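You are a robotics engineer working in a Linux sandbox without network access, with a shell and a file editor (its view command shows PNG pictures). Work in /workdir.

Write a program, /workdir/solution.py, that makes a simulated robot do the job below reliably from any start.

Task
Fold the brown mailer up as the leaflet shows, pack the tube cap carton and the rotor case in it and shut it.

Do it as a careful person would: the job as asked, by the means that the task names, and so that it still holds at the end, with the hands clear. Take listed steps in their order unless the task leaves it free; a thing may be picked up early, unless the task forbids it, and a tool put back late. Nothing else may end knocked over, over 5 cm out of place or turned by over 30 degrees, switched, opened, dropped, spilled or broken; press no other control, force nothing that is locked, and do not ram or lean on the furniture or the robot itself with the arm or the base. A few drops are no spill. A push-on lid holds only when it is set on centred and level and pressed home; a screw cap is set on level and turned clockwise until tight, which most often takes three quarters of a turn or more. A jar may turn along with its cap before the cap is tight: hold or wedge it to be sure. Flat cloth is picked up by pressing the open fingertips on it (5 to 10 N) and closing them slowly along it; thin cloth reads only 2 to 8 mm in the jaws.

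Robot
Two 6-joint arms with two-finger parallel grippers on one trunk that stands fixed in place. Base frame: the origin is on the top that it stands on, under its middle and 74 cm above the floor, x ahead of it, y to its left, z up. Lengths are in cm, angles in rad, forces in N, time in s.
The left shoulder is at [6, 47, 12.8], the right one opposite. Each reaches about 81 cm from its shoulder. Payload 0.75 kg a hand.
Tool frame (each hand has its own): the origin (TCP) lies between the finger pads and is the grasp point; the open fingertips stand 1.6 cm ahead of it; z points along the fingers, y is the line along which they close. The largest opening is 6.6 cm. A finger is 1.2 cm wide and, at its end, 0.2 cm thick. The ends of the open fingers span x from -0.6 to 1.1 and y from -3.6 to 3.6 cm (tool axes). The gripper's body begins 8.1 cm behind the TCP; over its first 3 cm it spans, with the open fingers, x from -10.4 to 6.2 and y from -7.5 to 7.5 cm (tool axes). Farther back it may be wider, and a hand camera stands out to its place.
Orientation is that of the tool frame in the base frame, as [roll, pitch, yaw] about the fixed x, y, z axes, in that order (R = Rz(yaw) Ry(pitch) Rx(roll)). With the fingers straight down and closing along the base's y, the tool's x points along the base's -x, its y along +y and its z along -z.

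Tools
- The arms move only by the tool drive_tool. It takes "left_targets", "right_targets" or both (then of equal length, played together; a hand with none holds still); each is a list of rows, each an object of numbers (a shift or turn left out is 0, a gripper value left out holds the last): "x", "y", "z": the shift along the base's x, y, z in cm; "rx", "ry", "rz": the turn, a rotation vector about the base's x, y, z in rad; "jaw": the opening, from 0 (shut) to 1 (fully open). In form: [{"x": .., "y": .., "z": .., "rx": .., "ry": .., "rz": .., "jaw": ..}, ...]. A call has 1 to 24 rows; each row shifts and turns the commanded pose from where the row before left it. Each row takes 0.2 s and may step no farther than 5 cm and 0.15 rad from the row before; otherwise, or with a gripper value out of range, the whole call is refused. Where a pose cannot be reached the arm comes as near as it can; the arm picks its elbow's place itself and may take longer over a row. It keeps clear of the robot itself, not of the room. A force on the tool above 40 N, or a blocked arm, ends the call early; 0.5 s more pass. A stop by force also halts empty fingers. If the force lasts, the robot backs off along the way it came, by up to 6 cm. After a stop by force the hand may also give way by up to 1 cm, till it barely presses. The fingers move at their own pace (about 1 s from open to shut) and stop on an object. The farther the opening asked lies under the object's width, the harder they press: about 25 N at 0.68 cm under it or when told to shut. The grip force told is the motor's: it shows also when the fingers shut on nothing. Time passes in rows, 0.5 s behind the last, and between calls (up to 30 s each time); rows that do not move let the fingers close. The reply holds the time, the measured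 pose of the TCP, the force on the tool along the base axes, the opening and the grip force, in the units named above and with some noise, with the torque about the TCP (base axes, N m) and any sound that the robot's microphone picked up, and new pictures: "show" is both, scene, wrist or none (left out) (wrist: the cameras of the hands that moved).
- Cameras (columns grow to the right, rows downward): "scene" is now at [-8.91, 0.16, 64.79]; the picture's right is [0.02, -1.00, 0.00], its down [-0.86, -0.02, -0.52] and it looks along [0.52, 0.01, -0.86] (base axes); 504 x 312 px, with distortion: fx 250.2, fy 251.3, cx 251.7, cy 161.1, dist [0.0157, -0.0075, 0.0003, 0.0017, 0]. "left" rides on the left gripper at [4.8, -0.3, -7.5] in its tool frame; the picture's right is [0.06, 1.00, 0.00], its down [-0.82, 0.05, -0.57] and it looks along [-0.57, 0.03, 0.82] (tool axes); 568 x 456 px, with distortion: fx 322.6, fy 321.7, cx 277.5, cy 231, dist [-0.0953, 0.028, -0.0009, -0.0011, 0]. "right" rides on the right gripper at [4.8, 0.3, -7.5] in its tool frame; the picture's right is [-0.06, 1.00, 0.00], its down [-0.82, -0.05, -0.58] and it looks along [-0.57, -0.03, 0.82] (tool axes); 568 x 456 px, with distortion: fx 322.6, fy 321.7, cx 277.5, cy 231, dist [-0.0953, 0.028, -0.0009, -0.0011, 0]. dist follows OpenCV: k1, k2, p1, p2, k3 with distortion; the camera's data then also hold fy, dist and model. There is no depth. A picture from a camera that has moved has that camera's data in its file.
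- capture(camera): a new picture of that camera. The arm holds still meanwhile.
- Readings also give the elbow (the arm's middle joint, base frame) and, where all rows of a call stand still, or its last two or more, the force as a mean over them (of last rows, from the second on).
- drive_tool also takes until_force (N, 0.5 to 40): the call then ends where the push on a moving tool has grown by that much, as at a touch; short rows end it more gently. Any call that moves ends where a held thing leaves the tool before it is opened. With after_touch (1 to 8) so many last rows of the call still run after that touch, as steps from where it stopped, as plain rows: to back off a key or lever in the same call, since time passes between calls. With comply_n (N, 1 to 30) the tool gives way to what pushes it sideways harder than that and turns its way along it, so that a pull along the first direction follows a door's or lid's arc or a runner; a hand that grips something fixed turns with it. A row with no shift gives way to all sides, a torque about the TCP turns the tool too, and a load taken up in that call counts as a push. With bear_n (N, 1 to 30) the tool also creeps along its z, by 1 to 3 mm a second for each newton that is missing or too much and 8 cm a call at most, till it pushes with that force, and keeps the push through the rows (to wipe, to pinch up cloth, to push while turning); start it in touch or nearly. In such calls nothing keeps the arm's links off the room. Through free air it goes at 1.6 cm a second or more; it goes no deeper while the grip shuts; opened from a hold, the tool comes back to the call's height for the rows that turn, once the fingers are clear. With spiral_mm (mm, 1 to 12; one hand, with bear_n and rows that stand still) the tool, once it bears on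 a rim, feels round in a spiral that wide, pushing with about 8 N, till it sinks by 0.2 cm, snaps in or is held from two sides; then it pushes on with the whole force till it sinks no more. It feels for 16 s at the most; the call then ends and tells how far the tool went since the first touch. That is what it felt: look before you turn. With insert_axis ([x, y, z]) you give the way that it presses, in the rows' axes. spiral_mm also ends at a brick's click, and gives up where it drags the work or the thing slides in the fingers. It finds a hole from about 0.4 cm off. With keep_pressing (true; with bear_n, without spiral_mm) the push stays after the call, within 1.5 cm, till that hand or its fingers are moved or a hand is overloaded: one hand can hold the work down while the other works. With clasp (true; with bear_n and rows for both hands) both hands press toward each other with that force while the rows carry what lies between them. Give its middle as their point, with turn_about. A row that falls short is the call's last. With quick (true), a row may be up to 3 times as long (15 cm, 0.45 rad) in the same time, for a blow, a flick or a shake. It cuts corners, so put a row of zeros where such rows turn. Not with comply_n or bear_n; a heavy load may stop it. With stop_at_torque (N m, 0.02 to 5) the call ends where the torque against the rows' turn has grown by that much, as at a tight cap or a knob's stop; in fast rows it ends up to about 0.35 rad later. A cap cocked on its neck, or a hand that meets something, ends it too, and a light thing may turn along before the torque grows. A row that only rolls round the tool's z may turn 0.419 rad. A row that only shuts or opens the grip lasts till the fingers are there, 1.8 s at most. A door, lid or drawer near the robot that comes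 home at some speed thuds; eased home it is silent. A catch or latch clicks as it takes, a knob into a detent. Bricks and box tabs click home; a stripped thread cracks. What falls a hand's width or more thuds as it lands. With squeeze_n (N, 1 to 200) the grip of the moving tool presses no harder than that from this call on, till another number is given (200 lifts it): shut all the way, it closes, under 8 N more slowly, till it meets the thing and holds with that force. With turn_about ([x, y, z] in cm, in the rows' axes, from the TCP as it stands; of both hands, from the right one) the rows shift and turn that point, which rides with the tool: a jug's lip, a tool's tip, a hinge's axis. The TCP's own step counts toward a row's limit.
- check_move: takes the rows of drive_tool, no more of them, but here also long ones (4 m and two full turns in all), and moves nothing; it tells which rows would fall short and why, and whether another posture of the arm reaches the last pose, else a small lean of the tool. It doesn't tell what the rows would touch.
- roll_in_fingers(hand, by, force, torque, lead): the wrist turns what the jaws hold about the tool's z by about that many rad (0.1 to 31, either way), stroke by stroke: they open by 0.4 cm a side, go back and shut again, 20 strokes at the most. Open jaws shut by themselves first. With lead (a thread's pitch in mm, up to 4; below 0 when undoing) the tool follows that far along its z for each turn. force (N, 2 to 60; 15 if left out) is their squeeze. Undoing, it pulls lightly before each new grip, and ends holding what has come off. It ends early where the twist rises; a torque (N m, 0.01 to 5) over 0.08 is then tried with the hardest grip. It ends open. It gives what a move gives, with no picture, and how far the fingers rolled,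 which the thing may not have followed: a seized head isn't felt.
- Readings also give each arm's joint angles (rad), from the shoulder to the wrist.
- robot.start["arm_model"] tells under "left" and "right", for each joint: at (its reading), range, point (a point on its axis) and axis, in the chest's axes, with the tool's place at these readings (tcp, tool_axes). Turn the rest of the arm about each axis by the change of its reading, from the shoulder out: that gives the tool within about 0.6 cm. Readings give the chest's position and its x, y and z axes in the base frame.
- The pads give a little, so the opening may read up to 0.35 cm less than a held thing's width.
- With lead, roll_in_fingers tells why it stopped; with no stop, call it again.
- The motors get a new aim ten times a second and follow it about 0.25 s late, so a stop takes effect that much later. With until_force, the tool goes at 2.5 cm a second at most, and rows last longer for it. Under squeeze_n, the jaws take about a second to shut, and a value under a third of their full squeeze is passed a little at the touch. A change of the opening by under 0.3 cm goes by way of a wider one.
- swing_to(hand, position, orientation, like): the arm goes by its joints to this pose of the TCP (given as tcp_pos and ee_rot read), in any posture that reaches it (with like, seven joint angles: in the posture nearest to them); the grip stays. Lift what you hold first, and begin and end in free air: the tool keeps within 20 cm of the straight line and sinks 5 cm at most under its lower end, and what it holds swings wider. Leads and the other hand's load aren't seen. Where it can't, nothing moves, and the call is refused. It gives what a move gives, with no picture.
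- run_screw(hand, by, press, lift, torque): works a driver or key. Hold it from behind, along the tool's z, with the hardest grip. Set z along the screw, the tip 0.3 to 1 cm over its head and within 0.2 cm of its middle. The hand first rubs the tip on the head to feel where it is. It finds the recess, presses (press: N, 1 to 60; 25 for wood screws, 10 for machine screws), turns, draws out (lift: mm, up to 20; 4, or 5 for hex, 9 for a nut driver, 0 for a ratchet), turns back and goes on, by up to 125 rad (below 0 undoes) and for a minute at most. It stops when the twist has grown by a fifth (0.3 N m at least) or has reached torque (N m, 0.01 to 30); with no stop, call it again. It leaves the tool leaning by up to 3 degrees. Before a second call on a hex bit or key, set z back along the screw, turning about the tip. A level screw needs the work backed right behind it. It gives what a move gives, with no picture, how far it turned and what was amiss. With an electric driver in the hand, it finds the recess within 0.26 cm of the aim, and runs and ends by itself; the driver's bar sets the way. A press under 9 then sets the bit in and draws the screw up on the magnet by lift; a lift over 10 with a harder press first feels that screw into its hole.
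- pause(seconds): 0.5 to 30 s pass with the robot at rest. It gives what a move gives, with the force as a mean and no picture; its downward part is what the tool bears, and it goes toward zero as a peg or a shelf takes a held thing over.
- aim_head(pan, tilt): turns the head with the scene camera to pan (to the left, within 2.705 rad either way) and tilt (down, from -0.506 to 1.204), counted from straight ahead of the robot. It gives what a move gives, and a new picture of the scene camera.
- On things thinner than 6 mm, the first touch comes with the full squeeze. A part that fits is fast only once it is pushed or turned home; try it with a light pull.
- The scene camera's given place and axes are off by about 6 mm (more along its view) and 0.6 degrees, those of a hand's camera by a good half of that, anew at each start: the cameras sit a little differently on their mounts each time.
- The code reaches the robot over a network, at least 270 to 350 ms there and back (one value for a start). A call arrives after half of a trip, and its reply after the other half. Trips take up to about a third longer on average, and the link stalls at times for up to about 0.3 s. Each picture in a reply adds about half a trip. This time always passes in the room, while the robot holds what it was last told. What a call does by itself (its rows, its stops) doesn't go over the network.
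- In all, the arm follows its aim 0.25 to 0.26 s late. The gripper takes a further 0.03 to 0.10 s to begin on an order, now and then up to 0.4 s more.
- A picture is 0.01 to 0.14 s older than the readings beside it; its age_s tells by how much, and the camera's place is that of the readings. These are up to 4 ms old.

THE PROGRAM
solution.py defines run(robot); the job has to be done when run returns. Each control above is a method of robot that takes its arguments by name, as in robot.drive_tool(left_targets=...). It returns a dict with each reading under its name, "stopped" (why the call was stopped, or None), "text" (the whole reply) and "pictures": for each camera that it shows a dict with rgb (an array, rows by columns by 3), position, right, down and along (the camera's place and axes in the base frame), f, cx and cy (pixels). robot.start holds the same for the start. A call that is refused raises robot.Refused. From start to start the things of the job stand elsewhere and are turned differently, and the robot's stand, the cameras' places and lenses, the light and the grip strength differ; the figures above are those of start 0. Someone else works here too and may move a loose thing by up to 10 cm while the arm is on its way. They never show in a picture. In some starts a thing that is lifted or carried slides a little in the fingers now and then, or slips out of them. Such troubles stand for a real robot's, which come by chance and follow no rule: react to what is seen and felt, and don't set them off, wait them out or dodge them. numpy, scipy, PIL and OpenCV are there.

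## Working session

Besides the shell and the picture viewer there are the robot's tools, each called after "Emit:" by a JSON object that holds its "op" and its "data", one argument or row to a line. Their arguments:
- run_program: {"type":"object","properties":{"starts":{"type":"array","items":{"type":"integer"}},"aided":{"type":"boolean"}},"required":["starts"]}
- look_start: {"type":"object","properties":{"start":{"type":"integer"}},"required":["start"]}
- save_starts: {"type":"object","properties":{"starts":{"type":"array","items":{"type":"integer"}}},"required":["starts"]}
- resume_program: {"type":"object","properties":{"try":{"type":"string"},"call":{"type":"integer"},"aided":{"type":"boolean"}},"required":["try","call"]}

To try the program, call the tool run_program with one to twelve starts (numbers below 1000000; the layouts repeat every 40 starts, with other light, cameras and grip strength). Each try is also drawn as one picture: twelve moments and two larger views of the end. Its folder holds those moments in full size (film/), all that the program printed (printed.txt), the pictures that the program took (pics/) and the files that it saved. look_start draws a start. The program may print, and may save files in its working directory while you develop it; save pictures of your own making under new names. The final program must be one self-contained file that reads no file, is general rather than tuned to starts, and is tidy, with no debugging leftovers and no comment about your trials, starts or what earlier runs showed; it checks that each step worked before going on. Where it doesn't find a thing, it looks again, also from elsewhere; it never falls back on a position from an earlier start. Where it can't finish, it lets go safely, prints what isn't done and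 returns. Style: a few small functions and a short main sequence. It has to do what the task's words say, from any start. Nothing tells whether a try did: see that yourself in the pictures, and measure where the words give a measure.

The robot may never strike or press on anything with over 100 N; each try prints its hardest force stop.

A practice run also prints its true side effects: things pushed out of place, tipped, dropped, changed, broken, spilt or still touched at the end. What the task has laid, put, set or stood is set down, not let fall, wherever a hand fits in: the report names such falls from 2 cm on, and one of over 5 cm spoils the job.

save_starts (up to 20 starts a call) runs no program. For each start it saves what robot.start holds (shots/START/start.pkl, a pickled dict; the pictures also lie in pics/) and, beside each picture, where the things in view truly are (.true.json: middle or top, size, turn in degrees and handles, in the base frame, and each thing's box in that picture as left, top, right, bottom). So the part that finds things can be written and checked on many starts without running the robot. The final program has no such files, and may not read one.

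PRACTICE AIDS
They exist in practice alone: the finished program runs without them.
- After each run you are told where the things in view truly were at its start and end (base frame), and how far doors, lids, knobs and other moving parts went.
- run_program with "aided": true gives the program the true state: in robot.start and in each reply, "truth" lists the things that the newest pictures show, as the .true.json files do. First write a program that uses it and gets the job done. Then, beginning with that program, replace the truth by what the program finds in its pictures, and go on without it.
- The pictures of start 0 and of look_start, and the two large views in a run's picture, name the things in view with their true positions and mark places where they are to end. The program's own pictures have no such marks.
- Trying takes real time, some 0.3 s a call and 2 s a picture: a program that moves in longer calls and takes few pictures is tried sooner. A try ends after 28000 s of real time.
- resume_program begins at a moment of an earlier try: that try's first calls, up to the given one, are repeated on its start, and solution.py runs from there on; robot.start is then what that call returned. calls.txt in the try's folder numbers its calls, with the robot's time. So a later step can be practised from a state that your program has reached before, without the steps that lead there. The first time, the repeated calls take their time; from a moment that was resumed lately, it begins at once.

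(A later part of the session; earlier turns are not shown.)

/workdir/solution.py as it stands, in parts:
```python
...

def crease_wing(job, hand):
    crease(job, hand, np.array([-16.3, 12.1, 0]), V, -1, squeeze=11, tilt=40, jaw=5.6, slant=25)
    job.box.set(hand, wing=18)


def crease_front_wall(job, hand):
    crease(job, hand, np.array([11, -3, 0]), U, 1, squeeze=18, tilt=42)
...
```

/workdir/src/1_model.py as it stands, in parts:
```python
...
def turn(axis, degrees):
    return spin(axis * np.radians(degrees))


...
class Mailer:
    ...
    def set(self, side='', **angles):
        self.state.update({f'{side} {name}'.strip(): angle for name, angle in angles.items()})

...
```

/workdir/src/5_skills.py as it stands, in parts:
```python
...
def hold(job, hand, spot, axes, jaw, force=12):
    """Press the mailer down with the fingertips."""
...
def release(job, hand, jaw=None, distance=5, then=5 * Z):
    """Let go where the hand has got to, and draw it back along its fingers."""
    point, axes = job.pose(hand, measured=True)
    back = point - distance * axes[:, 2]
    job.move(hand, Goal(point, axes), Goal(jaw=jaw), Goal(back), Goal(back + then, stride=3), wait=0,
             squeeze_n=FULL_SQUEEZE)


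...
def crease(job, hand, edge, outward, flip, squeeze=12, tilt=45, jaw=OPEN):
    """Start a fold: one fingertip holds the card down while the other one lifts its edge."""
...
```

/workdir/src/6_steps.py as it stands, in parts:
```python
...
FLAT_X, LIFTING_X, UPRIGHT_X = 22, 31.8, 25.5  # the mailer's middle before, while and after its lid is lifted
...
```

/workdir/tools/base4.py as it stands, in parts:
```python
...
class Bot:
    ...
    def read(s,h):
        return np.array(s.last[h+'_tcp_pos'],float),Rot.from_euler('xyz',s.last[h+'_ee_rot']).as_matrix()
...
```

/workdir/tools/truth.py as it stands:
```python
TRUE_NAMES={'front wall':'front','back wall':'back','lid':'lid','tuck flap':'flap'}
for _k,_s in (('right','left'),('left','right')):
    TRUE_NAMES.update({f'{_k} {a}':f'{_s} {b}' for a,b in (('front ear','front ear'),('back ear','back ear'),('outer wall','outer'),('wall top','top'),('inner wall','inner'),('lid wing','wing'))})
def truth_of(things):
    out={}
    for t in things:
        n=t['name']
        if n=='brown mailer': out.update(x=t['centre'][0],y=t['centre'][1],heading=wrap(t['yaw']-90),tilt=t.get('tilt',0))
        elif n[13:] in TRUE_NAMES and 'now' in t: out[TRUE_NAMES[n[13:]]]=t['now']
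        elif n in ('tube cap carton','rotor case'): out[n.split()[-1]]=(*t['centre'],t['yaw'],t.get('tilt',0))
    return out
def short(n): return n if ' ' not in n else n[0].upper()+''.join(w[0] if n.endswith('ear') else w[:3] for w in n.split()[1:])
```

```bash
cd /workdir && cat src/6_steps.py
```

```text
# ---------------------------------------------------------------- the steps

FLAT_X, LIFTING_X, UPRIGHT_X = 22, 31.8, 25.5  # the mailer's middle before, while and after its lid is lifted
LOOKOUT = (29, 21, 19, 0, 30, 0)
CALIBRATION_POSES = [LOOKOUT, (25, 16, 16, -29, 35, 117), (18, 21, 12, -24, 29, 83), (15, 17, 12, 39, -9, 7),
                     (18, 18, 10, 22, 46, -124), (15, 15, 10, -27, 20, -88), (25, 22, 10, 19, 38, 134)]


def calibrate(job):
    """Find the mailer, and from its outline the true poses of the cameras and the hands."""
    job.call('aim_head', pan=0, tilt=1.15)
    for _ in range(3):
        if job.sight.calibrate(job.look_from(*pose) for pose in CALIBRATION_POSES):
            break
    else:
        raise Trouble('the flat mailer was not found')
    for hand, arm in job.arms.items():
        arm.offsets = job.sight.errors[CAMERA_SLOTS[hand]][:6]
        arm.q = arm.q + arm.offsets
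    job.survey()


def square_up(job):
    """Drag the mailer to where the work on it is within reach, in strokes if it has far to turn."""
    box = job.box
    x = UPRIGHT_X if box['back'] > 45 else FLAT_X
    for _ in range(7):
        heading = box.state['heading'] = wrap(box['heading'])
        if abs(heading) < 6 and norm(box.centre - x * U) < 1.6:
            return
        stroke = np.clip(heading, -60, 60)
        hold(job, 'right', [-0.5, 0, 0.3], turn(Z, stroke / 2 - heading) @ lean(18, 0, V), 5.5, force=10)
        drag(job, ['right'], x if stroke == heading else min(box['x'], 14), heading - stroke)
        release(job, 'right', distance=7)
        job.survey()
    raise Trouble('the mailer does not come to its place')


def crease_inner_wall(job, hand):
    s = SIDE[hand]
    crease(job, hand, np.array([2.5, 20.5 * s, 0]), s * V, -s)
    job.box.set(hand, inner=20)


def crease_front_wall(job, hand):
    crease(job, hand, np.array([11, -3, 0]), U, 1, squeeze=18, tilt=42)
    job.box.set(front=19)


def fold_front_wall(job, hand):
    """Card springs back, so each fold is taken well past upright, and more than once."""
    scoop(job, hand, 'front', Hinge([5.16, -3, HALF_CARD], U), 5.84, 50, 1, slant=20)
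    carry(job, hand, 'front', [135, 80, 135, 80, 135, 78], -6 * Z)
    release(job, hand, 3)


def fold_back_wall(job, hand):
    """Lift the lid by its wing, which brings the back wall up, and bend the lid back out of the way."""
    holder, wall = OTHER[hand], PANELS['back'][1]
    hold(job, holder, [-2, 0, 0.3], lean(22, 0, V), OPEN)
    drag(job, [holder], LIFTING_X)
    if job.box['left wing'] < 13:
        crease(job, hand, np.array([-16.8, 12.1, 0]), V, -1, squeeze=11, tilt=42, jaw=5.6)
        job.box.set(hand, wing=18)
    scoop(job, hand, 'left wing', Hinge([-16.5, 7.2, HALF_CARD], V), 4.9, 43, 1, slant=-5, wrist=-1)
    carry(job, hand, 'left wing', [(25, 0, 22), (55, 0, 8)], [3 * wall.normal(25), 3 * wall.normal(55)])
    drag(job, [holder, hand], UPRIGHT_X + 1.5)
    carry(job, hand, 'left wing', [(80, 0, 0), (86, 0, 0)], [3 * U, 4 * U - 10 * Z])
    release(job, holder, distance=7, then=6 * U + 3 * Z)
    job.play({holder: job.to_post(holder, *LOOKOUT)}, 0)
    carry(job, hand, 'left wing', [(128, 0, 0), (135, -45, 0), (156, -68, 0), (82, -30, 0)],
          [2 * U - 8 * Z, -12 * Z, -10 * Z, -3 * Z])
    release(job, hand, 3, 4.5, then=5 * U + 4 * Z)


def fold_ears(job, hand):
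    s = SIDE[hand]
    hold_side(job, OTHER[hand])
    for wall, way, slant in (('back', -1, 31), ('front', 1, 12)):
        ear = f'{hand} {wall} ear'
        if job.box[ear] < 65:
            pinch(job, hand, ear, (8.2 * way, 10.8 * s), [-way * cos(slant), -s * sin(slant), 0], -s * way)
            carry(job, hand, ear, [146, 82, 146, 82, 146, 86])
            release(job, hand, 2.5, then=5 * Z + 5 * s * V)
    release(job, OTHER[hand])


def raise_side(job, hand):
    """Stand the side wall up, then grip it lower down to break the stiff crease along its top."""
    s, inner = SIDE[hand], f'{hand} inner'
    wall = Hinge([1, 8.33 * s, HALF_CARD], s * V)
    hold_side(job, OTHER[hand])
    if job.box[f'{hand} outer'] < 30:
        scoop(job, hand, inner, Hinge([2, 14.92 * s, HALF_CARD], s * V), 5.58, 50, -s)
        carry(job, hand, inner, [(45, 0, 30), (90, 0, 20), (46, 0, 20)], [2 * wall.normal(45), -2 * s * V, 0 * Z])
        release(job, hand, 4.6, 4, then=0 * Z)
    else:
        job.approach(hand, Goal(wall.at(job.box[f'{hand} outer'], 15, 1.1), wall.hand(job.box[f'{hand} outer'], -s), 4.6))
    angle = job.box[f'{hand} outer']
    job.move(hand, Goal(wall.at(angle, 13, 1.1), wall.hand(angle, -s)), Goal(wall.at(angle, 6.14, 1.1), stride=1))
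    job.move(hand, Goal(wall.at(angle, 6.14, 0.6), jaw=2.5, stride=0.2),
             Goal(wall.at(angle, 6.14), jaw=0.3, stride=0.2), wait=0)
    job.grip(hand, most=1.0)
    job.box.set(hand, top=0, inner=0)
    carry(job, hand, inner, [(29, 52, 0), (12, 105, 0), (45, 53, 0)], [-wall.normal(29), -2 * wall.normal(12), 0 * Z])
    release(job, hand, 4.6, 7, then=2 * Z)
    job.box.set(hand, top=40, inner=17)
    release(job, OTHER[hand])


def ear_grip(box, side):
    """The goal that sets two fingertips on the sloping top edges of this side's ears."""
    s = SIDE[side]
    front, back = box.on(f'{side} front ear', 9.64, 12 * s), box.on(f'{side} back ear', -9.64, 12 * s)
    return Goal((front + back) / 2, lean(0, 15 * s, s * U), min(OPEN, front[0] - back[0] - 0.2))


def draw_walls_up(job, hand):
    """Pull the two ears under this hand together, which stands the front and back walls upright."""
    goals = []
    for front, back, force in np.linspace((job.box['front'], job.box['back'], 5), (92, 90, 10), 9):
        job.box.set(front=front, back=back)
        goals.append(ear_grip(job.box, hand)._replace(force=-force * Z))
    job.move(hand, *goals)


def straddle(box, side, outer, top, inner, radius, tilt, play):
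    """The goal with one fingertip on the inner wall and the other one outside the outer wall."""
    s = SIDE[side]
    box.set(side, outer=outer, top=top, inner=inner)
    wall, axes = PANELS[f'{side} outer'][1], lean(0, tilt * s, V)
    point, across = box.on(f'{side} inner', 0, s * (14.92 + radius), -HALF_CARD), s * axes[:, 1]
    jaw = OPEN
    if outer > 60:
        jaw = min(jaw, (wall.at(outer, 0, -HALF_CARD) - point) @ wall.normal(outer) / (across @ wall.normal(outer)) + play)
    return Goal(point + across * jaw / 2, axes, jaw)


def between(stages, count):
    """Evenly spaced rows from each stage to the next."""
    return [row for start, end in zip(stages, stages[1:]) for row in np.linspace(start, end, count + 1)[1:]]


def roll_side(job, hand):
    """Roll the inner wall over the ears and press its tab into the slot."""
    box, s, holder = job.box, SIDE[hand], OTHER[hand]
    braced = box[f'{holder} outer'] < 80
    if braced:
        grip = ear_grip(box, holder)
        job.approach(holder, grip._replace(point=grip.point + 5 * Z), folds=['front', 'back'])
        grip = ear_grip(box, holder)
        job.move(holder, grip._replace(point=grip.point + 0.8 * Z), grip._replace(force=-4 * Z, stride=0.3))
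    else:
        hold_side(job, holder)
    stages = [(box[f'{hand} outer'], box[f'{hand} top'], box[f'{hand} inner'], 4, 28, 2), (80, 62, 24, 4, 28, 1),
              (88, 66, 26, 4, 28, 0), (91, 80, 30, 4, 25, 0), (91, 85, 55, 4, 20, 0), (91, 85, 72, 4.2, 10, 0),
              (91, 80, 92, 4.6, 0, 0)]
    first = straddle(box, hand, *stages[0])
    job.approach(hand, first._replace(point=first.point + 2 * s * V + 4 * Z))
    job.move(hand, Goal(first.point + 1.2 * s * V), *[straddle(box, hand, *row) for row in between(stages[:3], 6)])
    if braced:
        draw_walls_up(job, holder)
    job.move(hand, *[straddle(box, hand, *row) for row in between(stages[2:], 6)])
    box.set(hand, outer=90, top=90, inner=90)
    latch(job, hand)
    release(job, holder, distance=7)


def latch(job, hand):
    """Squeeze the double wall, rock it and press on its top, till its tab clicks home."""
    s = SIDE[hand]
    foot, ridge = np.array([0, 8 * s, 1.5]), np.array([0, 7.9 * s, 6.2])
    for goal in (Goal(foot, lean(0, 0, V), 0, -3 * Z, 1), Goal(axes=lean(0, -8 * s, V), force=-8 * Z),
                 Goal(axes=lean(0, -16 * s, V), force=-8 * Z)):
        job.move(hand, goal, wait=3)
        if 'click' in job.reply['text']:
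            break
    clicked = 'click' in job.reply['text']
    job.move(hand, Goal(foot, lean(0, 0, V), 1.5), Goal(jaw=3), Goal(foot + 7 * Z), wait=0)
    if not clicked:
        job.move(hand, Goal(jaw=0), Goal(ridge + 0.8 * Z), Goal(ridge, force=-4 * Z, stride=0.3),
                 Goal(force=-12 * Z), wait=2)
    release(job, hand, distance=3)


def fold_flap(job, hand):
    hold_front(job, OTHER[hand])
    pinch(job, hand, 'flap', (-24, 5), [sin(15), -cos(15), 0], 1, jaw=5, distance=10, wrist=-1)
    carry(job, hand, 'flap', [128, 66])
    release(job, hand, 2.5, 9, then=3 * V)
    release(job, OTHER[hand], 3)


def fold_wing(job, hand):
    """Turn the wing a little by hand, then push it round and squeeze it flat against the lid."""
    box, s, wing = job.box, SIDE[hand], f'{hand} wing'
    hinge = Hinge([-15.5, 7.2 * s, HALF_CARD], s * V)

    def behind(angle, gap=0.):
        yaw, (rotation, shift) = np.interp(angle, [0, 110], [35, 0]), box.place('lid')
        across = hinge.normal(-yaw)
        point = hinge.at(angle, 3.8, -np.interp(angle, [40, 110], [0.35, 0.15]) - gap)
        jaw = max(0, point[2] + np.interp(angle, [80, 130], [1, 0]))
        axes = tool(-hinge.along(-yaw) + tan(25) * U, s * across)
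        return Goal(rotation @ (point - jaw / 2 * across) + shift, rotation @ axes, jaw)

    hold_front(job, OTHER[hand])
    if box[wing] < 14:
        pinch(job, hand, wing, (-16.8, 10.3 * s), [cos(27), -s * sin(27), 0], s, jaw=4)
        carry(job, hand, wing, [50, 21])
        release(job, hand, 2.5, 6, then=6 * s * V)
    first = behind(box[wing], 1.5)
    job.approach(hand, first._replace(point=first.point - 7 * first.axes[:, 2]), wrist=-1, folds=lineage(wing))
    job.move(hand, behind(box[wing], 1.5), *map(behind, np.linspace(box[wing], 170, 18)))
    job.move(hand, *map(behind, np.linspace(160, 90, 7)), wait=0)
    box.set(hand, wing=95)
    release(job, hand, distance=8, then=3 * s * V)
    release(job, OTHER[hand], 3)


def shut_lid(job, hand):
    """Bring the lid over with one finger behind it, while the other one steers the flap inside the front wall."""
    box, s, holder = job.box, SIDE[hand], OTHER[hand]

    def steer(lid, flap, tilt):
        box.set(lid=lid, flap=flap)
        axes, outside = lean(tilt, 8 * s, U - 0.2 * s * V), -box.place('lid')[0][:, 2]
        point, across = box.on('flap', -23.98, s, -HALF_CARD), axes[:, 1]
        jaw = np.clip(((point - box.on('lid', -18, 0, -HALF_CARD)) @ outside - 0.1) / (across @ outside), 2.5, 5)
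        return Goal(point - jaw / 2 * across, axes, jaw)

    def press(lid, tilt, jaw):
        box.set(lid=lid)
        axes = lean(tilt, 8 * s, U - 0.2 * s * V)
        return Goal(box.on('lid', -17.8, s, -HALF_CARD) + jaw / 2 * axes[:, 1], axes, jaw, -4 * Z)

    hold(job, holder, [0, -8.15 * s, 6.2], lean(0, -48 * s, V), 0, force=15)
    stages = [(box['lid'], box['flap'], -5), (0, 72, 0), (25, 80, 0), (40, 95, 8), (50, 110, 18), (62, 110, 28),
              (72, 113, 30)]
    first = steer(*stages[0])
    job.approach(hand, first._replace(point=first.point - 6 * first.axes[:, 2]))
    job.move(hand, *[steer(*row) for row in [stages[0]] + between(stages, 7)])
    job.move(hand, *[press(*row) for row in between([(72, 30, job.arms[hand].jaw), (92, 8, 5.6)], 8)],
             Goal(force=-10 * Z))
    box.set(lid=90, flap=90)
    release(job, hand)
    release(job, holder)
```

```bash
cd /workdir && cat src/7_packing.py src/8_main.py tools/dev.py tools/build.py
```

```text
# ---------------------------------------------------------------- picking and packing

SEARCH_POSES = [LOOKOUT, (22, 32, 27, 0, -10, 0), (26, 22, 24, 0, 10, 100), (14, 20, 26, 0, -10, 180)]
COLUMNS = np.array([[0, 0], shoulder('left')[:2], shoulder('right')[:2]])
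HAND_CORNERS = np.array([[0, 7.5, -11], [0, -7.5, -11], [6.2, 0, -10], [-10.4, 0, -13], [0, 0, -21]])
GRIP_HEIGHT = 0.65
ITEM_SQUEEZE = 15


def find_item(job, name):
    """The item's pose (x, y, z of its foot, heading), looked for from one place after another."""
    found = []
    for pose in SEARCH_POSES:
        found += [spot_item(view, name) for view in job.look_from(*pose)]
        score, place = max(found, key=lambda spotted: spotted[0])
        if score > 0.65:
            break
    if score < 0.45:
        raise Trouble(f'the {name} was not found')
    return place


def item_grip(place, pitch):
    """The fingertips' point and axes, in the base frame, for holding an item at this pose."""
    return place[:3] + GRIP_HEIGHT * Z, turn(Z, place[3]) @ lean(pitch, 0, V)


def room(hand, place, pitch):
    """How far the hand stays from the robot's columns at this grip; 0 where it cannot reach."""
    point, axes = item_grip(place, pitch)
    if any(inverse(hand, point + rise * Z - axes @ TIP, axes, 1) is None for rise in (0, 9)):
        return 0
    return norm((point + HAND_CORNERS @ axes.T)[:, None, :2] - COLUMNS, axis=2).min()


def pick(job, name, place):
    """Lift the item by its long sides. Returns the hand, the item's pose and the hand's pitch."""
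    hand = 'left' if place[1] > 0 else 'right'
    headings = sorted(wrap(place[3] + np.array([0, 180])), key=abs)
    place, pitch = max(((np.r_[place[:3], heading], pitch) for pitch in (15, 30) for heading in headings),
                       key=lambda grip: min(room(hand, *grip), 13))
    point, axes = item_grip(place, pitch)
    job.play({hand: job.route(hand, job.fixed(point + 9 * Z, axes))}, 2, 'wrist')
    score, place = spot_item(job.sight.views(job.reply)[0], name, place)
    if score < 0.45:
        raise Trouble(f'the {name} is not where it was')
    grip = job.fixed(*item_grip(place, pitch))
    job.move(hand, grip._replace(point=grip.point + 3.5 * Z), grip._replace(stride=0.8), wait=0)
    job.grip(hand, SIZES[name][1] - 0.6, SIZES[name][1] + 0.4, squeeze=ITEM_SQUEEZE)
    job.move(hand, Goal(grip.point + 3 * Z, stride=0.8), wait=0)
    return hand, place, pitch


def put(job, hand, name, place, pitch, over=3):
    """Lower the held item onto this pose from `over` cm above it, and let go once it stands."""
    grip = job.fixed(*item_grip(place, pitch), jaw=0)
    job.move(hand, grip._replace(point=grip.point + over * Z), Goal(grip.point + Z, stride=1.2),
             Goal(grip.point, force=-3 * Z, stride=0.3))
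    if job.width(hand) < SIZES[name][1] - 0.8:
        raise Trouble(f'the {name} slipped out of the {hand} hand')
    if job.lag(hand)[2] > 0.9:
        job.move(hand, Goal(grip.point + over * Z))
        return False
    job.move(hand, Goal(job.pose(hand, measured=True)[0]), Goal(jaw=job.width(hand) + 0.8), wait=2)
    job.move(hand, Goal(grip.point + 3 * Z, stride=1), Goal(grip.point + 11 * Z), wait=2, show='wrist',
             squeeze_n=FULL_SQUEEZE)
    return True


def carry_low(job, hand, place, pitch):
    point, axes = item_grip(place, pitch)
    job.play({hand: job.route(hand, job.fixed(point + 3 * Z, axes, jaw=0))}, 0)


def swept(box):
    """Points (x, y) that the blank's edge passes on its way to the station and beyond it."""
    start = np.array([box['x'], box['y'], wrap(box['heading'])])
    turned = [[min(start[0], 14), 0, np.clip(start[2], -60, 60)]] if abs(start[2]) > 60 else []
    ghost, points = Mailer(), [[LIFTING_X - 16.5, 21, 0]]
    for x, y, heading in between([start, *turned, [FLAT_X, 0, 0], [LIFTING_X, 0, 0]], 8):
        ghost.set(x=x, y=y, heading=heading)
        points += [edge[0][::3] for edge in ghost.edges()]
    return np.vstack(points)[:, :2]


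def make_room(job, name):
    """Set the item aside if it lies where the blank or the hands have to pass."""
    place, way = find_item(job, name), swept(job.box)
    if norm(way - place[:2], axis=1).min() > 6.5:
        return
    other = find_item(job, next(other for other in SIZES if other != name))
    spots = grid(np.arange(0., 27), np.sign(place[1]) * np.arange(20., 39))
    gaps = [norm(spots[:, None] - points, axis=2).min(1) - least
            for points, least in ((way, 8.5), (COLUMNS, 18), (other[None, :2], 11))]
    spot = spots[np.argmax(np.min(gaps, axis=0).clip(max=0) - 0.02 * norm(spots - place[:2], axis=1))]
    hand, place, pitch = pick(job, name, place)
    aside = np.r_[spot, 0, 0]
    carry_low(job, hand, aside, pitch)
    put(job, hand, name, aside, pitch)


def pack(job, name):
    """Lay the item lengthwise on the mailer's floor, beside the other one."""
    box = job.box
    hand, origin, pitch = pick(job, name, find_item(job, name))
    side = -sum(job.packed.values()) or SIDE[hand]
    inside = np.r_[box.to_base([-0.3, side * (5.6 - 0.63 * SIZES[name][1]), 0.3]), box['heading']]
    beside = np.r_[box.to_base([1, 16 * SIDE[hand], 0]), box['heading']]
    carry_low(job, hand, beside, pitch)
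    job.move(hand, Goal(box.from_base(beside[:3]) + 8.3 * Z), wait=0)
    if not put(job, hand, name, inside, pitch, over=7.4):
        job.move(hand, Goal(box.from_base(beside[:3]) + 8.3 * Z), wait=0)
        carry_low(job, hand, origin, pitch)
        put(job, hand, name, origin, pitch)
        raise Trouble(f'the {name} did not go down into the mailer')
    if spot_item(job.sight.views(job.reply)[0], name, inside)[0] < 0.3:
        raise Trouble(f'the {name} is not seen in the mailer')
    job.packed[name] = side


# ---------------------------------------------------------------- the job

def side_folds(side, **least):
    return {f'{side} {name.replace("_", " ")}': angle for name, angle in least.items()}


# What to do, with which hand or item, and the least angles at which it must leave the folds.
STEPS = [
    *[(make_room, name, {}) for name in SIZES],
    *[(crease_inner_wall, hand, side_folds(hand, inner=13)) for hand in SIDE],
    (crease_front_wall, 'right', {'front': 13}),
    (fold_front_wall, 'right', {'front': 62}),
    (fold_back_wall, 'left', {'back': 62, 'lid': -60, 'left wing': -20}),
    *[(fold_ears, hand, side_folds(hand, back_ear=65, front_ear=65)) for hand in SIDE],
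    *[step for hand in SIDE for step in ((raise_side, hand, side_folds(hand, outer=30, top=22, inner=0)),
                                         (roll_side, hand, side_folds(hand, outer=80, top=70, inner=75)))],
    (fold_flap, 'left', {'flap': 50}),
    *[(fold_wing, hand, side_folds(hand, wing=80)) for hand in SIDE],
    *[(pack, name, {}) for name in SIZES],
    (shut_lid, 'right', {'lid': 80, 'flap': 75}),
]


def let_go(job):
    """Open both hands where they are and draw them back."""
    for hand in SIDE:
        try:
            release(job, hand, min(OPEN, job.width(hand) + 2), 3)
        except Trouble as trouble:
            print(f'The {hand} hand could not draw back: {trouble}.')


def attempt(job, step, subject, least):
    """Do one step and check it by eye; where it goes wrong, let go, look again and repeat it."""
    for _ in range(3):
        before = dict(job.box.state)
        try:
            if step is not make_room:
                square_up(job)
            step(job, subject)
            job.survey(list(least))
            if all(job.box[fold] >= angle for fold, angle in least.items()):
                return
            print(f'{step.__name__} ({subject}) did not take.')
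        except Trouble as trouble:
            print(f'{step.__name__} ({subject}): {trouble}.')
            let_go(job)
            job.box.state.update({fold: before[fold] for fold in FOLDS})
            job.survey(list(least))
    raise Trouble(f'{step.__name__} ({subject}) failed three times')


def run(robot):
    job, remaining = Job(robot), list(STEPS)
    try:
        calibrate(job)
        while remaining:
            attempt(job, *remaining[0])
            remaining.pop(0)
        print('The mailer is folded, packed and shut.')
    except Trouble as trouble:
        let_go(job)
        print(f'Stopped: {trouble}. Not done:', ', '.join(f'{step.__name__} ({what})' for step, what, _ in remaining))


# ================= development harness (not part of the final program)
import pickle, sys, base64, time
np.set_printoptions(precision=2, suppress=True, linewidth=200)
_LOG = open('log.txt', 'w'); _D = {'n': 0, 'calls': 0, 'last': {}, 'step': 0}
def _log(*a): print(*a, file=_LOG, flush=True)
_print = print
def print(*a, **k):
    if 'file' in k: return _print(*a, **k)
    _print(*a); _log('!', *a)
def _caller():
    f = sys._getframe(2); out = []
    while f:
        n = f.f_code.co_name
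        if n not in ('call', 'play', 'move', 'attempt', 'run', '<module>', '_play', '_call', '<genexpr>', '<dictcomp>', '_attempt', '_run') and f.f_globals is globals(): out.append(n)
        f = f.f_back
    return '<'.join(out[:2])
def _snap(job, tag):
    _D['n'] += 1; r = job.reply
    pickle.dump(dict(reply={k: v for k, v in r.items()}, box=dict(job.box.state), errors=job.sight.errors, table=job.sight.table, tag=tag), open(f"snap{_D['n']:03d}.pkl", 'wb'))
def _compare(job, tag, views=None):
    T = truth_of(job.reply.get('truth', [])); b = job.box
    s = f"   #{_D['n']} {tag} at {b['x']:.1f},{b['y']:.1f},{b['heading']:.0f}"
    if views: s += f" agree {job.sight.agreement(views):.2f} clear {sum(v.cover(b.edges()) for v in views)[1]:.0f}"
    if 'x' in T: s += f" err {b['x']-T['x']:.2f},{b['y']-T['y']:.2f},{wrap(b['heading']-T['heading']):.1f}" + (f" tilt {T['tilt']}" if T['tilt'] else '')
    for f in FOLDS:
        t = T.get(f, b[f] if not T else None)
        if t is not None and (abs(t - _D['last'].get(f, 0)) > 3 or abs(t - b[f]) > 4):
            s += f" {short(f)}={t:.0f}" + (f"({b[f]-t:+.0f})" if abs(b[f]-t) > 1.5 else ''); _D['last'][f] = t
    _log(s)
_call0 = Job.call
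def _call(job, control, **kw):
    if _D.get('spy') and control == 'drive_tool' and kw.get('show') == 'none': kw['show'] = 'wrist'; spy = True
    else: spy = False
    _call0(job, control, **kw); _D['calls'] += 1; r = job.reply; _D['job'] = job
    extra = ' | '.join(l for l in r['text'].split('\n') if not re.match(r'(t:|left_|right_|chest|head pan|left joints|right joints|stops so far)', l))
    s = f"{_D['calls']} {r['t']:.0f}s {_caller()}"
    for h in SIDE:
        if h + '_targets' in kw: s += f" {h[0]}{job.pose(h)[0].round(1)} lag{job.lag(h).round(1)} F{norm(r[h+'_contact_force']):.0f} w{job.width(h):.2f}"
    _log(re.sub(r'\[ +', '[', re.sub(r' +', ' ', s)), extra[:170])
    if r.get('pictures'): _snap(job, _caller())
    if spy: _compare(job, 'spy')
Job.call = _call
for _name in ('follow', 'glance'):
    def _wrap(f, name=_name):
        def g(sight, views, folds):
            a = sight.agreement(views)
            try: f(sight, views, folds)
            finally: _compare(_D['job'], f'{name} {a:.2f}', views)
        return g
    setattr(Sight, _name, _wrap(getattr(Sight, _name)))
_spot0 = spot_item
def spot_item(view, name, near=None):
    sc, p = _spot0(view, name, near); T = truth_of(_D['job'].reply.get('truth', []))
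    _log(f"   item {name} {view.camera} {sc:.2f} {p.round(1)}", f"err {p[0]-T[name][0]:.2f},{p[1]-T[name][1]:.2f},{(p[3]-T[name][3]+90)%180-90:.0f} z{T[name][2]} tilt {T[name][4]}" if name in T else '')
    return sc, p
def _state(job): return dict(box=job.box.state, errors=job.sight.errors, table=job.sight.table, packed=job.packed, arms={h: vars(a) for h, a in job.arms.items()}, D={k: v for k, v in _D.items() if k != 'job'})
_attempt0 = attempt
def attempt(job, step, subject, least):
    k = next(i for i, s in enumerate(STEPS) if s[:2] == (step, subject))
    if k < FIRST: return
    if k == 0: _log('   offsets', *(np.degrees(a.offsets) for a in job.arms.values()))
    pickle.dump((k, _D['calls'], _state(job)), open('state.pkl', 'ab'))
    if k >= LAST: raise SystemExit
    _log(f"== {k} {step.__name__} {subject} from call {_D['calls']} t={job.reply['t']:.0f} clock {time.strftime('%H:%M:%S')}")
    _D['spy'] = k in SPY
    _attempt0(job, step, subject, least)
_calibrate0 = calibrate
def calibrate(job):
    _D['job'] = job
    if not STATE: return _calibrate0(job)
    S = pickle.loads(base64.b64decode(STATE)); job.box.state.update(S['box']); job.packed = S['packed']; _D.update(S['D'])
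    job.sight.errors, job.sight.table, job.sight.covariance = S['errors'], S['table'], np.zeros((len(S['errors']) + len(S['box']),) * 2)
    for h, a in job.arms.items(): vars(a).update(S['arms'][h])
_run0 = run
def run(robot):
    try: _run0(robot)
    except SystemExit: pass
    _log('== end', time.strftime('%H:%M:%S'))
"""build.py final | dev [last=K] [spy=1,2] [from=RUN:STEP]"""
import sys,glob,pickle,base64
src=''.join(open(f).read() for f in sorted(glob.glob('/workdir/src/[0-9]*.py')))
if sys.argv[1]=='dev':
    o=dict(a.split('=') for a in sys.argv[2:]);first=0;state=None
    if 'from' in o:
        run,k=o['from'].split(':');first=int(k);d=glob.glob(f'/workdir/runs/{run}*')[0];f=open(d+'/state.pkl','rb')
        while True:
            kk,calls,S=pickle.load(f)
            if kk==first: break
        state=base64.b64encode(pickle.dumps(S)).decode();print('resume',d.split('/')[-1],'call',calls)
    src+='\n\n'+open('/workdir/tools/truth.py').read()+f"FIRST,LAST,SPY,STATE={first},{o.get('last',99)},[{o.get('spy','')}],{state!r}\n"+open('/workdir/tools/dev.py').read()
    if 'extra' in o: src+=open(o['extra']).read()
open('/workdir/solution.py','w').write(src);print(len(src.split('\n')),'lines')
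```

```bash
cd /workdir && cat tools/dry.py && cat tools/truth.py && cat tools/lib.py && ls runs | tail -5 && ls runs/$(ls runs | tail -1)
```

```text
"""kinematic dry run of src/*: dry.py [layout] [-v] [dx,dy,dheading offset from the station]"""
exec(open('/workdir/tools/lib.py').read())
from scipy.spatial import cKDTree
def hand_points(w):
    g=lambda x,y,z,n:np.stack(np.meshgrid(*[np.linspace(a,b,k) for (a,b),k in zip((x,y,z),n)]),-1).reshape(-1,3)
    f=np.array([(x*(.6+.29*d),s*(w/2+y*(.2+.36*d)),1.6-d) for d in np.arange(0,7.7,.5) for x in (-1,0,1) for y in (0,1) for s in (-1,1)])
    body=np.vstack([g((-3,3),(-7.5,7.5),(-11.1,-8.1),(5,11,3)),g((3,6.2),(-2.2,2.2),(-10.5,-7.5),(3,4,3)),g((-12,-3),(-2.5,2.5),(-15,-10),(7,4,4)),g((-3,3),(-3,3),(-22,-11),(3,3,6))])
    return f,body
def panel_dist(box,name,X):
    R,t=box.place(name);L=(box.from_base(X)-t)@R;a=PANELS[name][2];d=np.roll(a,-1,0)-a
    r=L[:,None,:2]-a;k=np.clip((r*d).sum(-1)/(d*d).sum(-1),0,1);e=norm(r-k[...,None]*d,axis=-1).min(1)
    ins=(((a[:,1]>L[:,1,None])!=(a[:,1]+d[:,1]>L[:,1,None]))&(r[...,0]<d[:,0]*r[...,1]/(d[:,1]+1e-12))).sum(1)%2==1
    return np.hypot(np.where(ins,0,e),L[:,2]-.15)-.15
args=[a for a in sys.argv[1:] if a[0]!='-' or ',' in a];FAST='-f' in sys.argv
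class Stub:
    class Refused(Exception): pass
    def __init__(s,start): s.start=start;s.t=0;s.calls=0;s.q={h:read_joints(start,h) for h in SIDE};s.w=dict.fromkeys(SIDE,6.6)
    def reply(s):
        r=dict(s.start);r.update(t=s.t,stopped=None,text='heard: click',pictures={});s.calls+=1
        for h,q in s.q.items():
            p,R=forward(h,q);r[h+'_tcp_pos']=p;r[h+'_ee_rot']=Rotation.from_matrix(R).as_euler('xyz');r[h+'_joint angles']=np.insert(q,2,0);r[h+'_grip_width']=max(s.w[h],HELD[h])
        return r
    def aim_head(s,**k): return s.reply()
    def swing_to(s,hand,position,orientation,like):
        q=np.delete(like,2);check({hand:[(x,0,s.w[hand]) for x in np.linspace(s.q[hand],q,20)]},'swing');s.q[hand]=q;s.t+=3;return s.reply()
    def drive_tool(s,**kw):
        for h in SIDE:
            if h+'_targets' in kw: n=len(kw[h+'_targets']);s.q[h]=JOB.arms[h].q;s.w[h]=JOB.arms[h].jaw
        s.t+=.2*n+.9;return s.reply()
HELD=dict.fromkeys(SIDE,.25);PREV={}
def pts(h,q,w):
    p,R=forward(h,q);return [x@R.T+p for x in hand_points(max(w,HELD[h]))]
def check(plans,tag=''):
    global PREV
    A0,A1=PREV or dict(JOB.box.state),dict(JOB.box.state);PREV=A1;g=Mailer();names=[];f=sys._getframe(1)
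    while f:
        if f.f_code.co_name not in ('play','move','play2','attempt','run','<module>','call','swing_to','route','<dictcomp>','<genexpr>','grip2','one'): names.append(f'{f.f_code.co_name}:{f.f_lineno}')
        f=f.f_back
    if len(plans)==1 and A0!=A1 and not FAST:
        o=OTHER[list(plans)[0]];plans={**plans,o:[(stub.q[o],0,stub.w[o])]*len(plans[OTHER[o]])}
    for h,P in plans.items():
        m={};o=OTHER[h]
        for i,(q,F,w) in enumerate(P):
            k=(i+1)/len(P);g.state={n:A0[n]+(A1[n]-A0[n])*k for n in A1};fi,body=pts(h,q,w);W=np.vstack([fi,body])
            c={'table':body[:,2].min(),'post':np.hypot(*W.T[:2]).min()-4.5,'base':norm(W[:,:2]-shoulder(h)[:2],axis=1).min()-6,'q5':abs(q[4])*4.5+9*(tag=='swing'),'lim':10*min((q-LIMITS[:,0]).min(),(LIMITS[:,1]-q).min())}
            if not FAST:
                qo,_,wo=plans[o][min(i,len(plans[o])-1)] if o in plans else (stub.q[o],0,stub.w[o])
                c['hand']=cKDTree(np.vstack(pts(o,qo,wo))).query(W)[0].min()-.5
                for n in PANELS:
                    if g.on(n,*PANELS[n][2].mean(0))[2]>.5:
                        c['B:'+short(n)]=panel_dist(g,n,body).min()
                        if tag or names[0][:4] in ('appr','look','carr') and 'carry:' not in names[0]: c['f:'+short(n)]=panel_dist(g,n,fi).min()
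            for n,x in c.items(): m[n]=min(m.get(n,99),x)
        bad={n:round(float(x),1) for n,x in m.items() if x<1}
        if bad or '-v' in sys.argv: print(f'{stub.t:.0f}',tag,'<'.join(names[:3]),h[0],str(bad).replace("'",''))
play1=Job.play
def play2(job,plans,*a,**k): check(plans);return play1(job,plans,*a,**k)
Job.play=play2
def grip2(job,hand,least=.1,most=.7,*a,**k):
    job.move(hand,Goal(jaw=0),wait=3);HELD[hand]=most-.45;job.reply=stub.reply()
Job.grip=grip2
row1=Arm.row
def row2(arm,q,F,jaw):
    if jaw>HELD[arm.hand]: HELD[arm.hand]=.25
    return row1(arm,q,F,jaw)
Arm.row=row2
Sight.views=lambda s,r:[None]
Sight.follow=Sight.glance=lambda *a:None
def cal(s,shots): list(shots);s.errors=np.zeros(30);JOB.box.set(x=T['x'],y=T['y'],heading=T['heading']);return True
Sight.calibrate=cal
def spot_item(v,name,near=None): return 1,(np.array([*T[name][:2],0,T[name][3]]) if near is None else near)
put1=put
def put(job,hand,name,place,*a,**k):
    print('   put',name,T[name][:2],'->',place[:2]) if name not in job.packed and place[2]==0 else None
    T[name]=(*place[:3],place[3]);return put1(job,hand,name,place,*a,**k)
init1=Job.__init__
def init2(job,r):
    global JOB;JOB=job;init1(job,r)
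Job.__init__=init2
attempt1=attempt
def attempt(job,step,subject,least):
    if '-q' not in sys.argv: print('==',step.__name__,subject,f'{stub.t:.0f}s',stub.calls)
    if len(args)>1 and step is not make_room:
        globals()['square_up']=lambda j:None;job.box.set(**dict(zip(('x','y','heading'),np.array([UPRIGHT_X if job.box['back']>45 else FLAT_X,0,0])+eval(args[1]))))
    if '-s' in sys.argv and step is crease_front_wall: raise SystemExit
    attempt1(job,step,subject,least)
for L in (eval(f'[{args[0]}]') if args else [37]):
    start=pickle.load(open(f'/workdir/shots/{L}/start.pkl','rb'));T={}
    for c in ('left','right','scene'): T.update(truth_of(json.load(open(f'/workdir/shots/{L}/pics/000_{c}.true.json'))['things']))
    stub=Stub(start);PREV={};print('layout',L)
    try: run(stub)
    except SystemExit: pass
    if '-q' not in sys.argv: print(f'{stub.t:.0f}s',stub.calls,'calls')
TRUE_NAMES={'front wall':'front','back wall':'back','lid':'lid','tuck flap':'flap'}
for _k,_s in (('right','left'),('left','right')):
    TRUE_NAMES.update({f'{_k} {a}':f'{_s} {b}' for a,b in (('front ear','front ear'),('back ear','back ear'),('outer wall','outer'),('wall top','top'),('inner wall','inner'),('lid wing','wing'))})
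def truth_of(things):
    out={}
    for t in things:
        n=t['name']
        if n=='brown mailer': out.update(x=t['centre'][0],y=t['centre'][1],heading=wrap(t['yaw']-90),tilt=t.get('tilt',0))
        elif n[13:] in TRUE_NAMES and 'now' in t: out[TRUE_NAMES[n[13:]]]=t['now']
        elif n in ('tube cap carton','rotor case'): out[n.split()[-1]]=(*t['centre'],t['yaw'],t.get('tilt',0))
    return out
def short(n): return n if ' ' not in n else n[0].upper()+''.join(w[0] if n.endswith('ear') else w[:3] for w in n.split()[1:])
import glob,pickle,json,time,sys
for f in sorted(glob.glob('/workdir/src/[0-9]*.py')): exec(compile(open(f).read(),f,'exec'))
np.set_printoptions(precision=2,suppress=True,linewidth=200)
exec(open('/workdir/tools/truth.py').read())
from PIL import Image
def overlay(view,box):
    im=view.rgb.astype(np.uint8).copy();P,px,n,pan=view.outline(box.edges())
    if len(P):
        off,seen=view.find_edges(px,n,np.full(len(P),5.))
        for p,o,s,k in zip(px,off,seen,n):
            cv2.circle(im,tuple((p*4).round().astype(int)),4,(0,255,0) if s and abs(o)<1.5 else (255,255,0) if s else (255,0,0),-1,shift=2)
    return im
def montage(ims,cols,sc=1,out='/workdir/v/a.png'):
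    W=int(max(i.shape[1] for i in ims)*sc);H=int(max(i.shape[0] for i in ims)*sc);im=Image.new('RGB',(W*cols,H*-(-len(ims)//cols)))
    for k,i in enumerate(ims): im.paste(Image.fromarray(i).resize((int(i.shape[1]*sc),int(i.shape[0]*sc)),Image.LANCZOS),(k%cols*W,k//cols*H))
    im.save(out)
055_start37
056_start37
057_start37
058_start37
059_start37
calls.txt
film
film.png
log.txt
pics
printed.txt
snap91.pkl
snap92.pkl
snap93.pkl
snap94.pkl
snap95.pkl
snap96.pkl
snap97.pkl
solution.py
state.pkl
```

```bash
cd /workdir && python3 - <<'E'
import re
p='src/6_steps.py';s=open(p).read()
s=s.replace("""    x = UPRIGHT_X if box['back'] > 45 else FLAT_X
    for _ in range(7):""","""    x = UPRIGHT_X if box['back'] > 45 else LIFTING_X - 1 if box['front'] > 61 else FLAT_X
    for _ in range(7):""")
s=s.replace("hold(job, 'right', [-0.5, 0, 0.3], turn(Z, stroke / 2 - heading)","hold(job, 'right', [-1.5, 0, 0.3], turn(Z, stroke / 2 - heading)")
s=s.replace("""    if job.box['left wing'] < 13:
        crease(job, hand, np.array([-16.8, 12.1, 0]), V, -1, squeeze=11, tilt=42, jaw=5.6)
        job.box.set(hand, wing=18)
""","")
s=s.replace('''def fold_back_wall(job, hand):''','''def crease_wing(job, hand):
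    crease(job, hand, np.array([-16.8, 12.1, 0]), V, -1, squeeze=11, tilt=42, jaw=5.6)
    job.box.set(hand, wing=18)


def fold_back_wall(job, hand):''')
s=s.replace("release(job, holder, distance=7, then=6 * U + 3 * Z)","release(job, holder, distance=7, then=2 * U - 5 * V + 3 * Z)")
open(p,'w').write(s)
p='src/8_main.py';s=open(p).read()
s=s.replace("""    (fold_back_wall, 'left',""","""    (crease_wing, 'left', {'left wing': 12}),
    (fold_back_wall, 'left',""")
open(p,'w').write(s)
E
sed -i "s/np.array(\[UPRIGHT_X if job.box\['back'\]>45 else FLAT_X,0,0\])/np.array([UPRIGHT_X if job.box['back']>45 else LIFTING_X-1 if job.box['front']>61 else FLAT_X,0,0])/" tools/dry.py
time python3 tools/dry.py 37
```

```text
layout 37
== make_room carton 41s 12
== make_room case 44s 14
== crease_inner_wall left 47s 16
== crease_inner_wall right 87s 30
== crease_front_wall right 109s 38
== fold_front_wall right 129s 46
== crease_wing left 157s 56
== fold_back_wall left 198s 70
227  carry:114<fold_back_wall:72 r {B:lid: 0.9}
230  release:22<fold_back_wall:73 r {B:lid: 0.9}
237  carry:114<fold_back_wall:75 l {B:Linn: 0.3}
== fold_ears left 252s 91
263  carry:114<fold_ears:87 l {hand: 0.6, B:lid: 0.5}
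263  carry:114<fold_ears:87 r {hand: 0.6}
== fold_ears right 321s 113
331  carry:114<fold_ears:87 r {hand: 0.6, B:lid: 0.5}
331  carry:114<fold_ears:87 l {hand: 0.6}
== raise_side left 389s 135
420  carry:114<raise_side:109 l {B:Linn: 0.5}
== roll_side left 436s 154
460  latch:183<roll_side:169 l {hand: 0.2}
463  release:22<latch:187<roll_side:169 l {hand: 0.3}
== raise_side right 472s 166
503  carry:114<raise_side:109 r {B:Rinn: 0.5}
== roll_side right 519s 185
== fold_flap left 552s 196
== fold_wing left 587s 212
612  fold_wing:218 l {B:Lwin: 1.0}
== fold_wing right 630s 231
632  pinch:97<hold_front:130<fold_wing:211 l {B:Lwin: 0.7}
634  pinch:98<hold_front:130<fold_wing:211 l {B:Lwin: 0.7}
635  carry:114<hold_front:131<fold_wing:211 l {B:Lwin: 0.7}
643  carry:114<fold_wing:214 l {B:Lwin: 0.7}
654  fold_wing:218 r {B:Rwin: 1.0}
662  release:22<fold_wing:221 l {B:Lwin: 0.7}
665  release:22<fold_wing:222 l {B:Lwin: 0.7}
== pack carton 672s 250
== pack case 701s 262
== shut_lid right 729s 274
The mailer is folded, packed and shut.
770s 285 calls
real	0m14.826s
user	0m14.960s
sys	0m0.036s
```

```bash
cd /workdir && python3 tools/build.py dev last=3
```

```text
1424 lines
```

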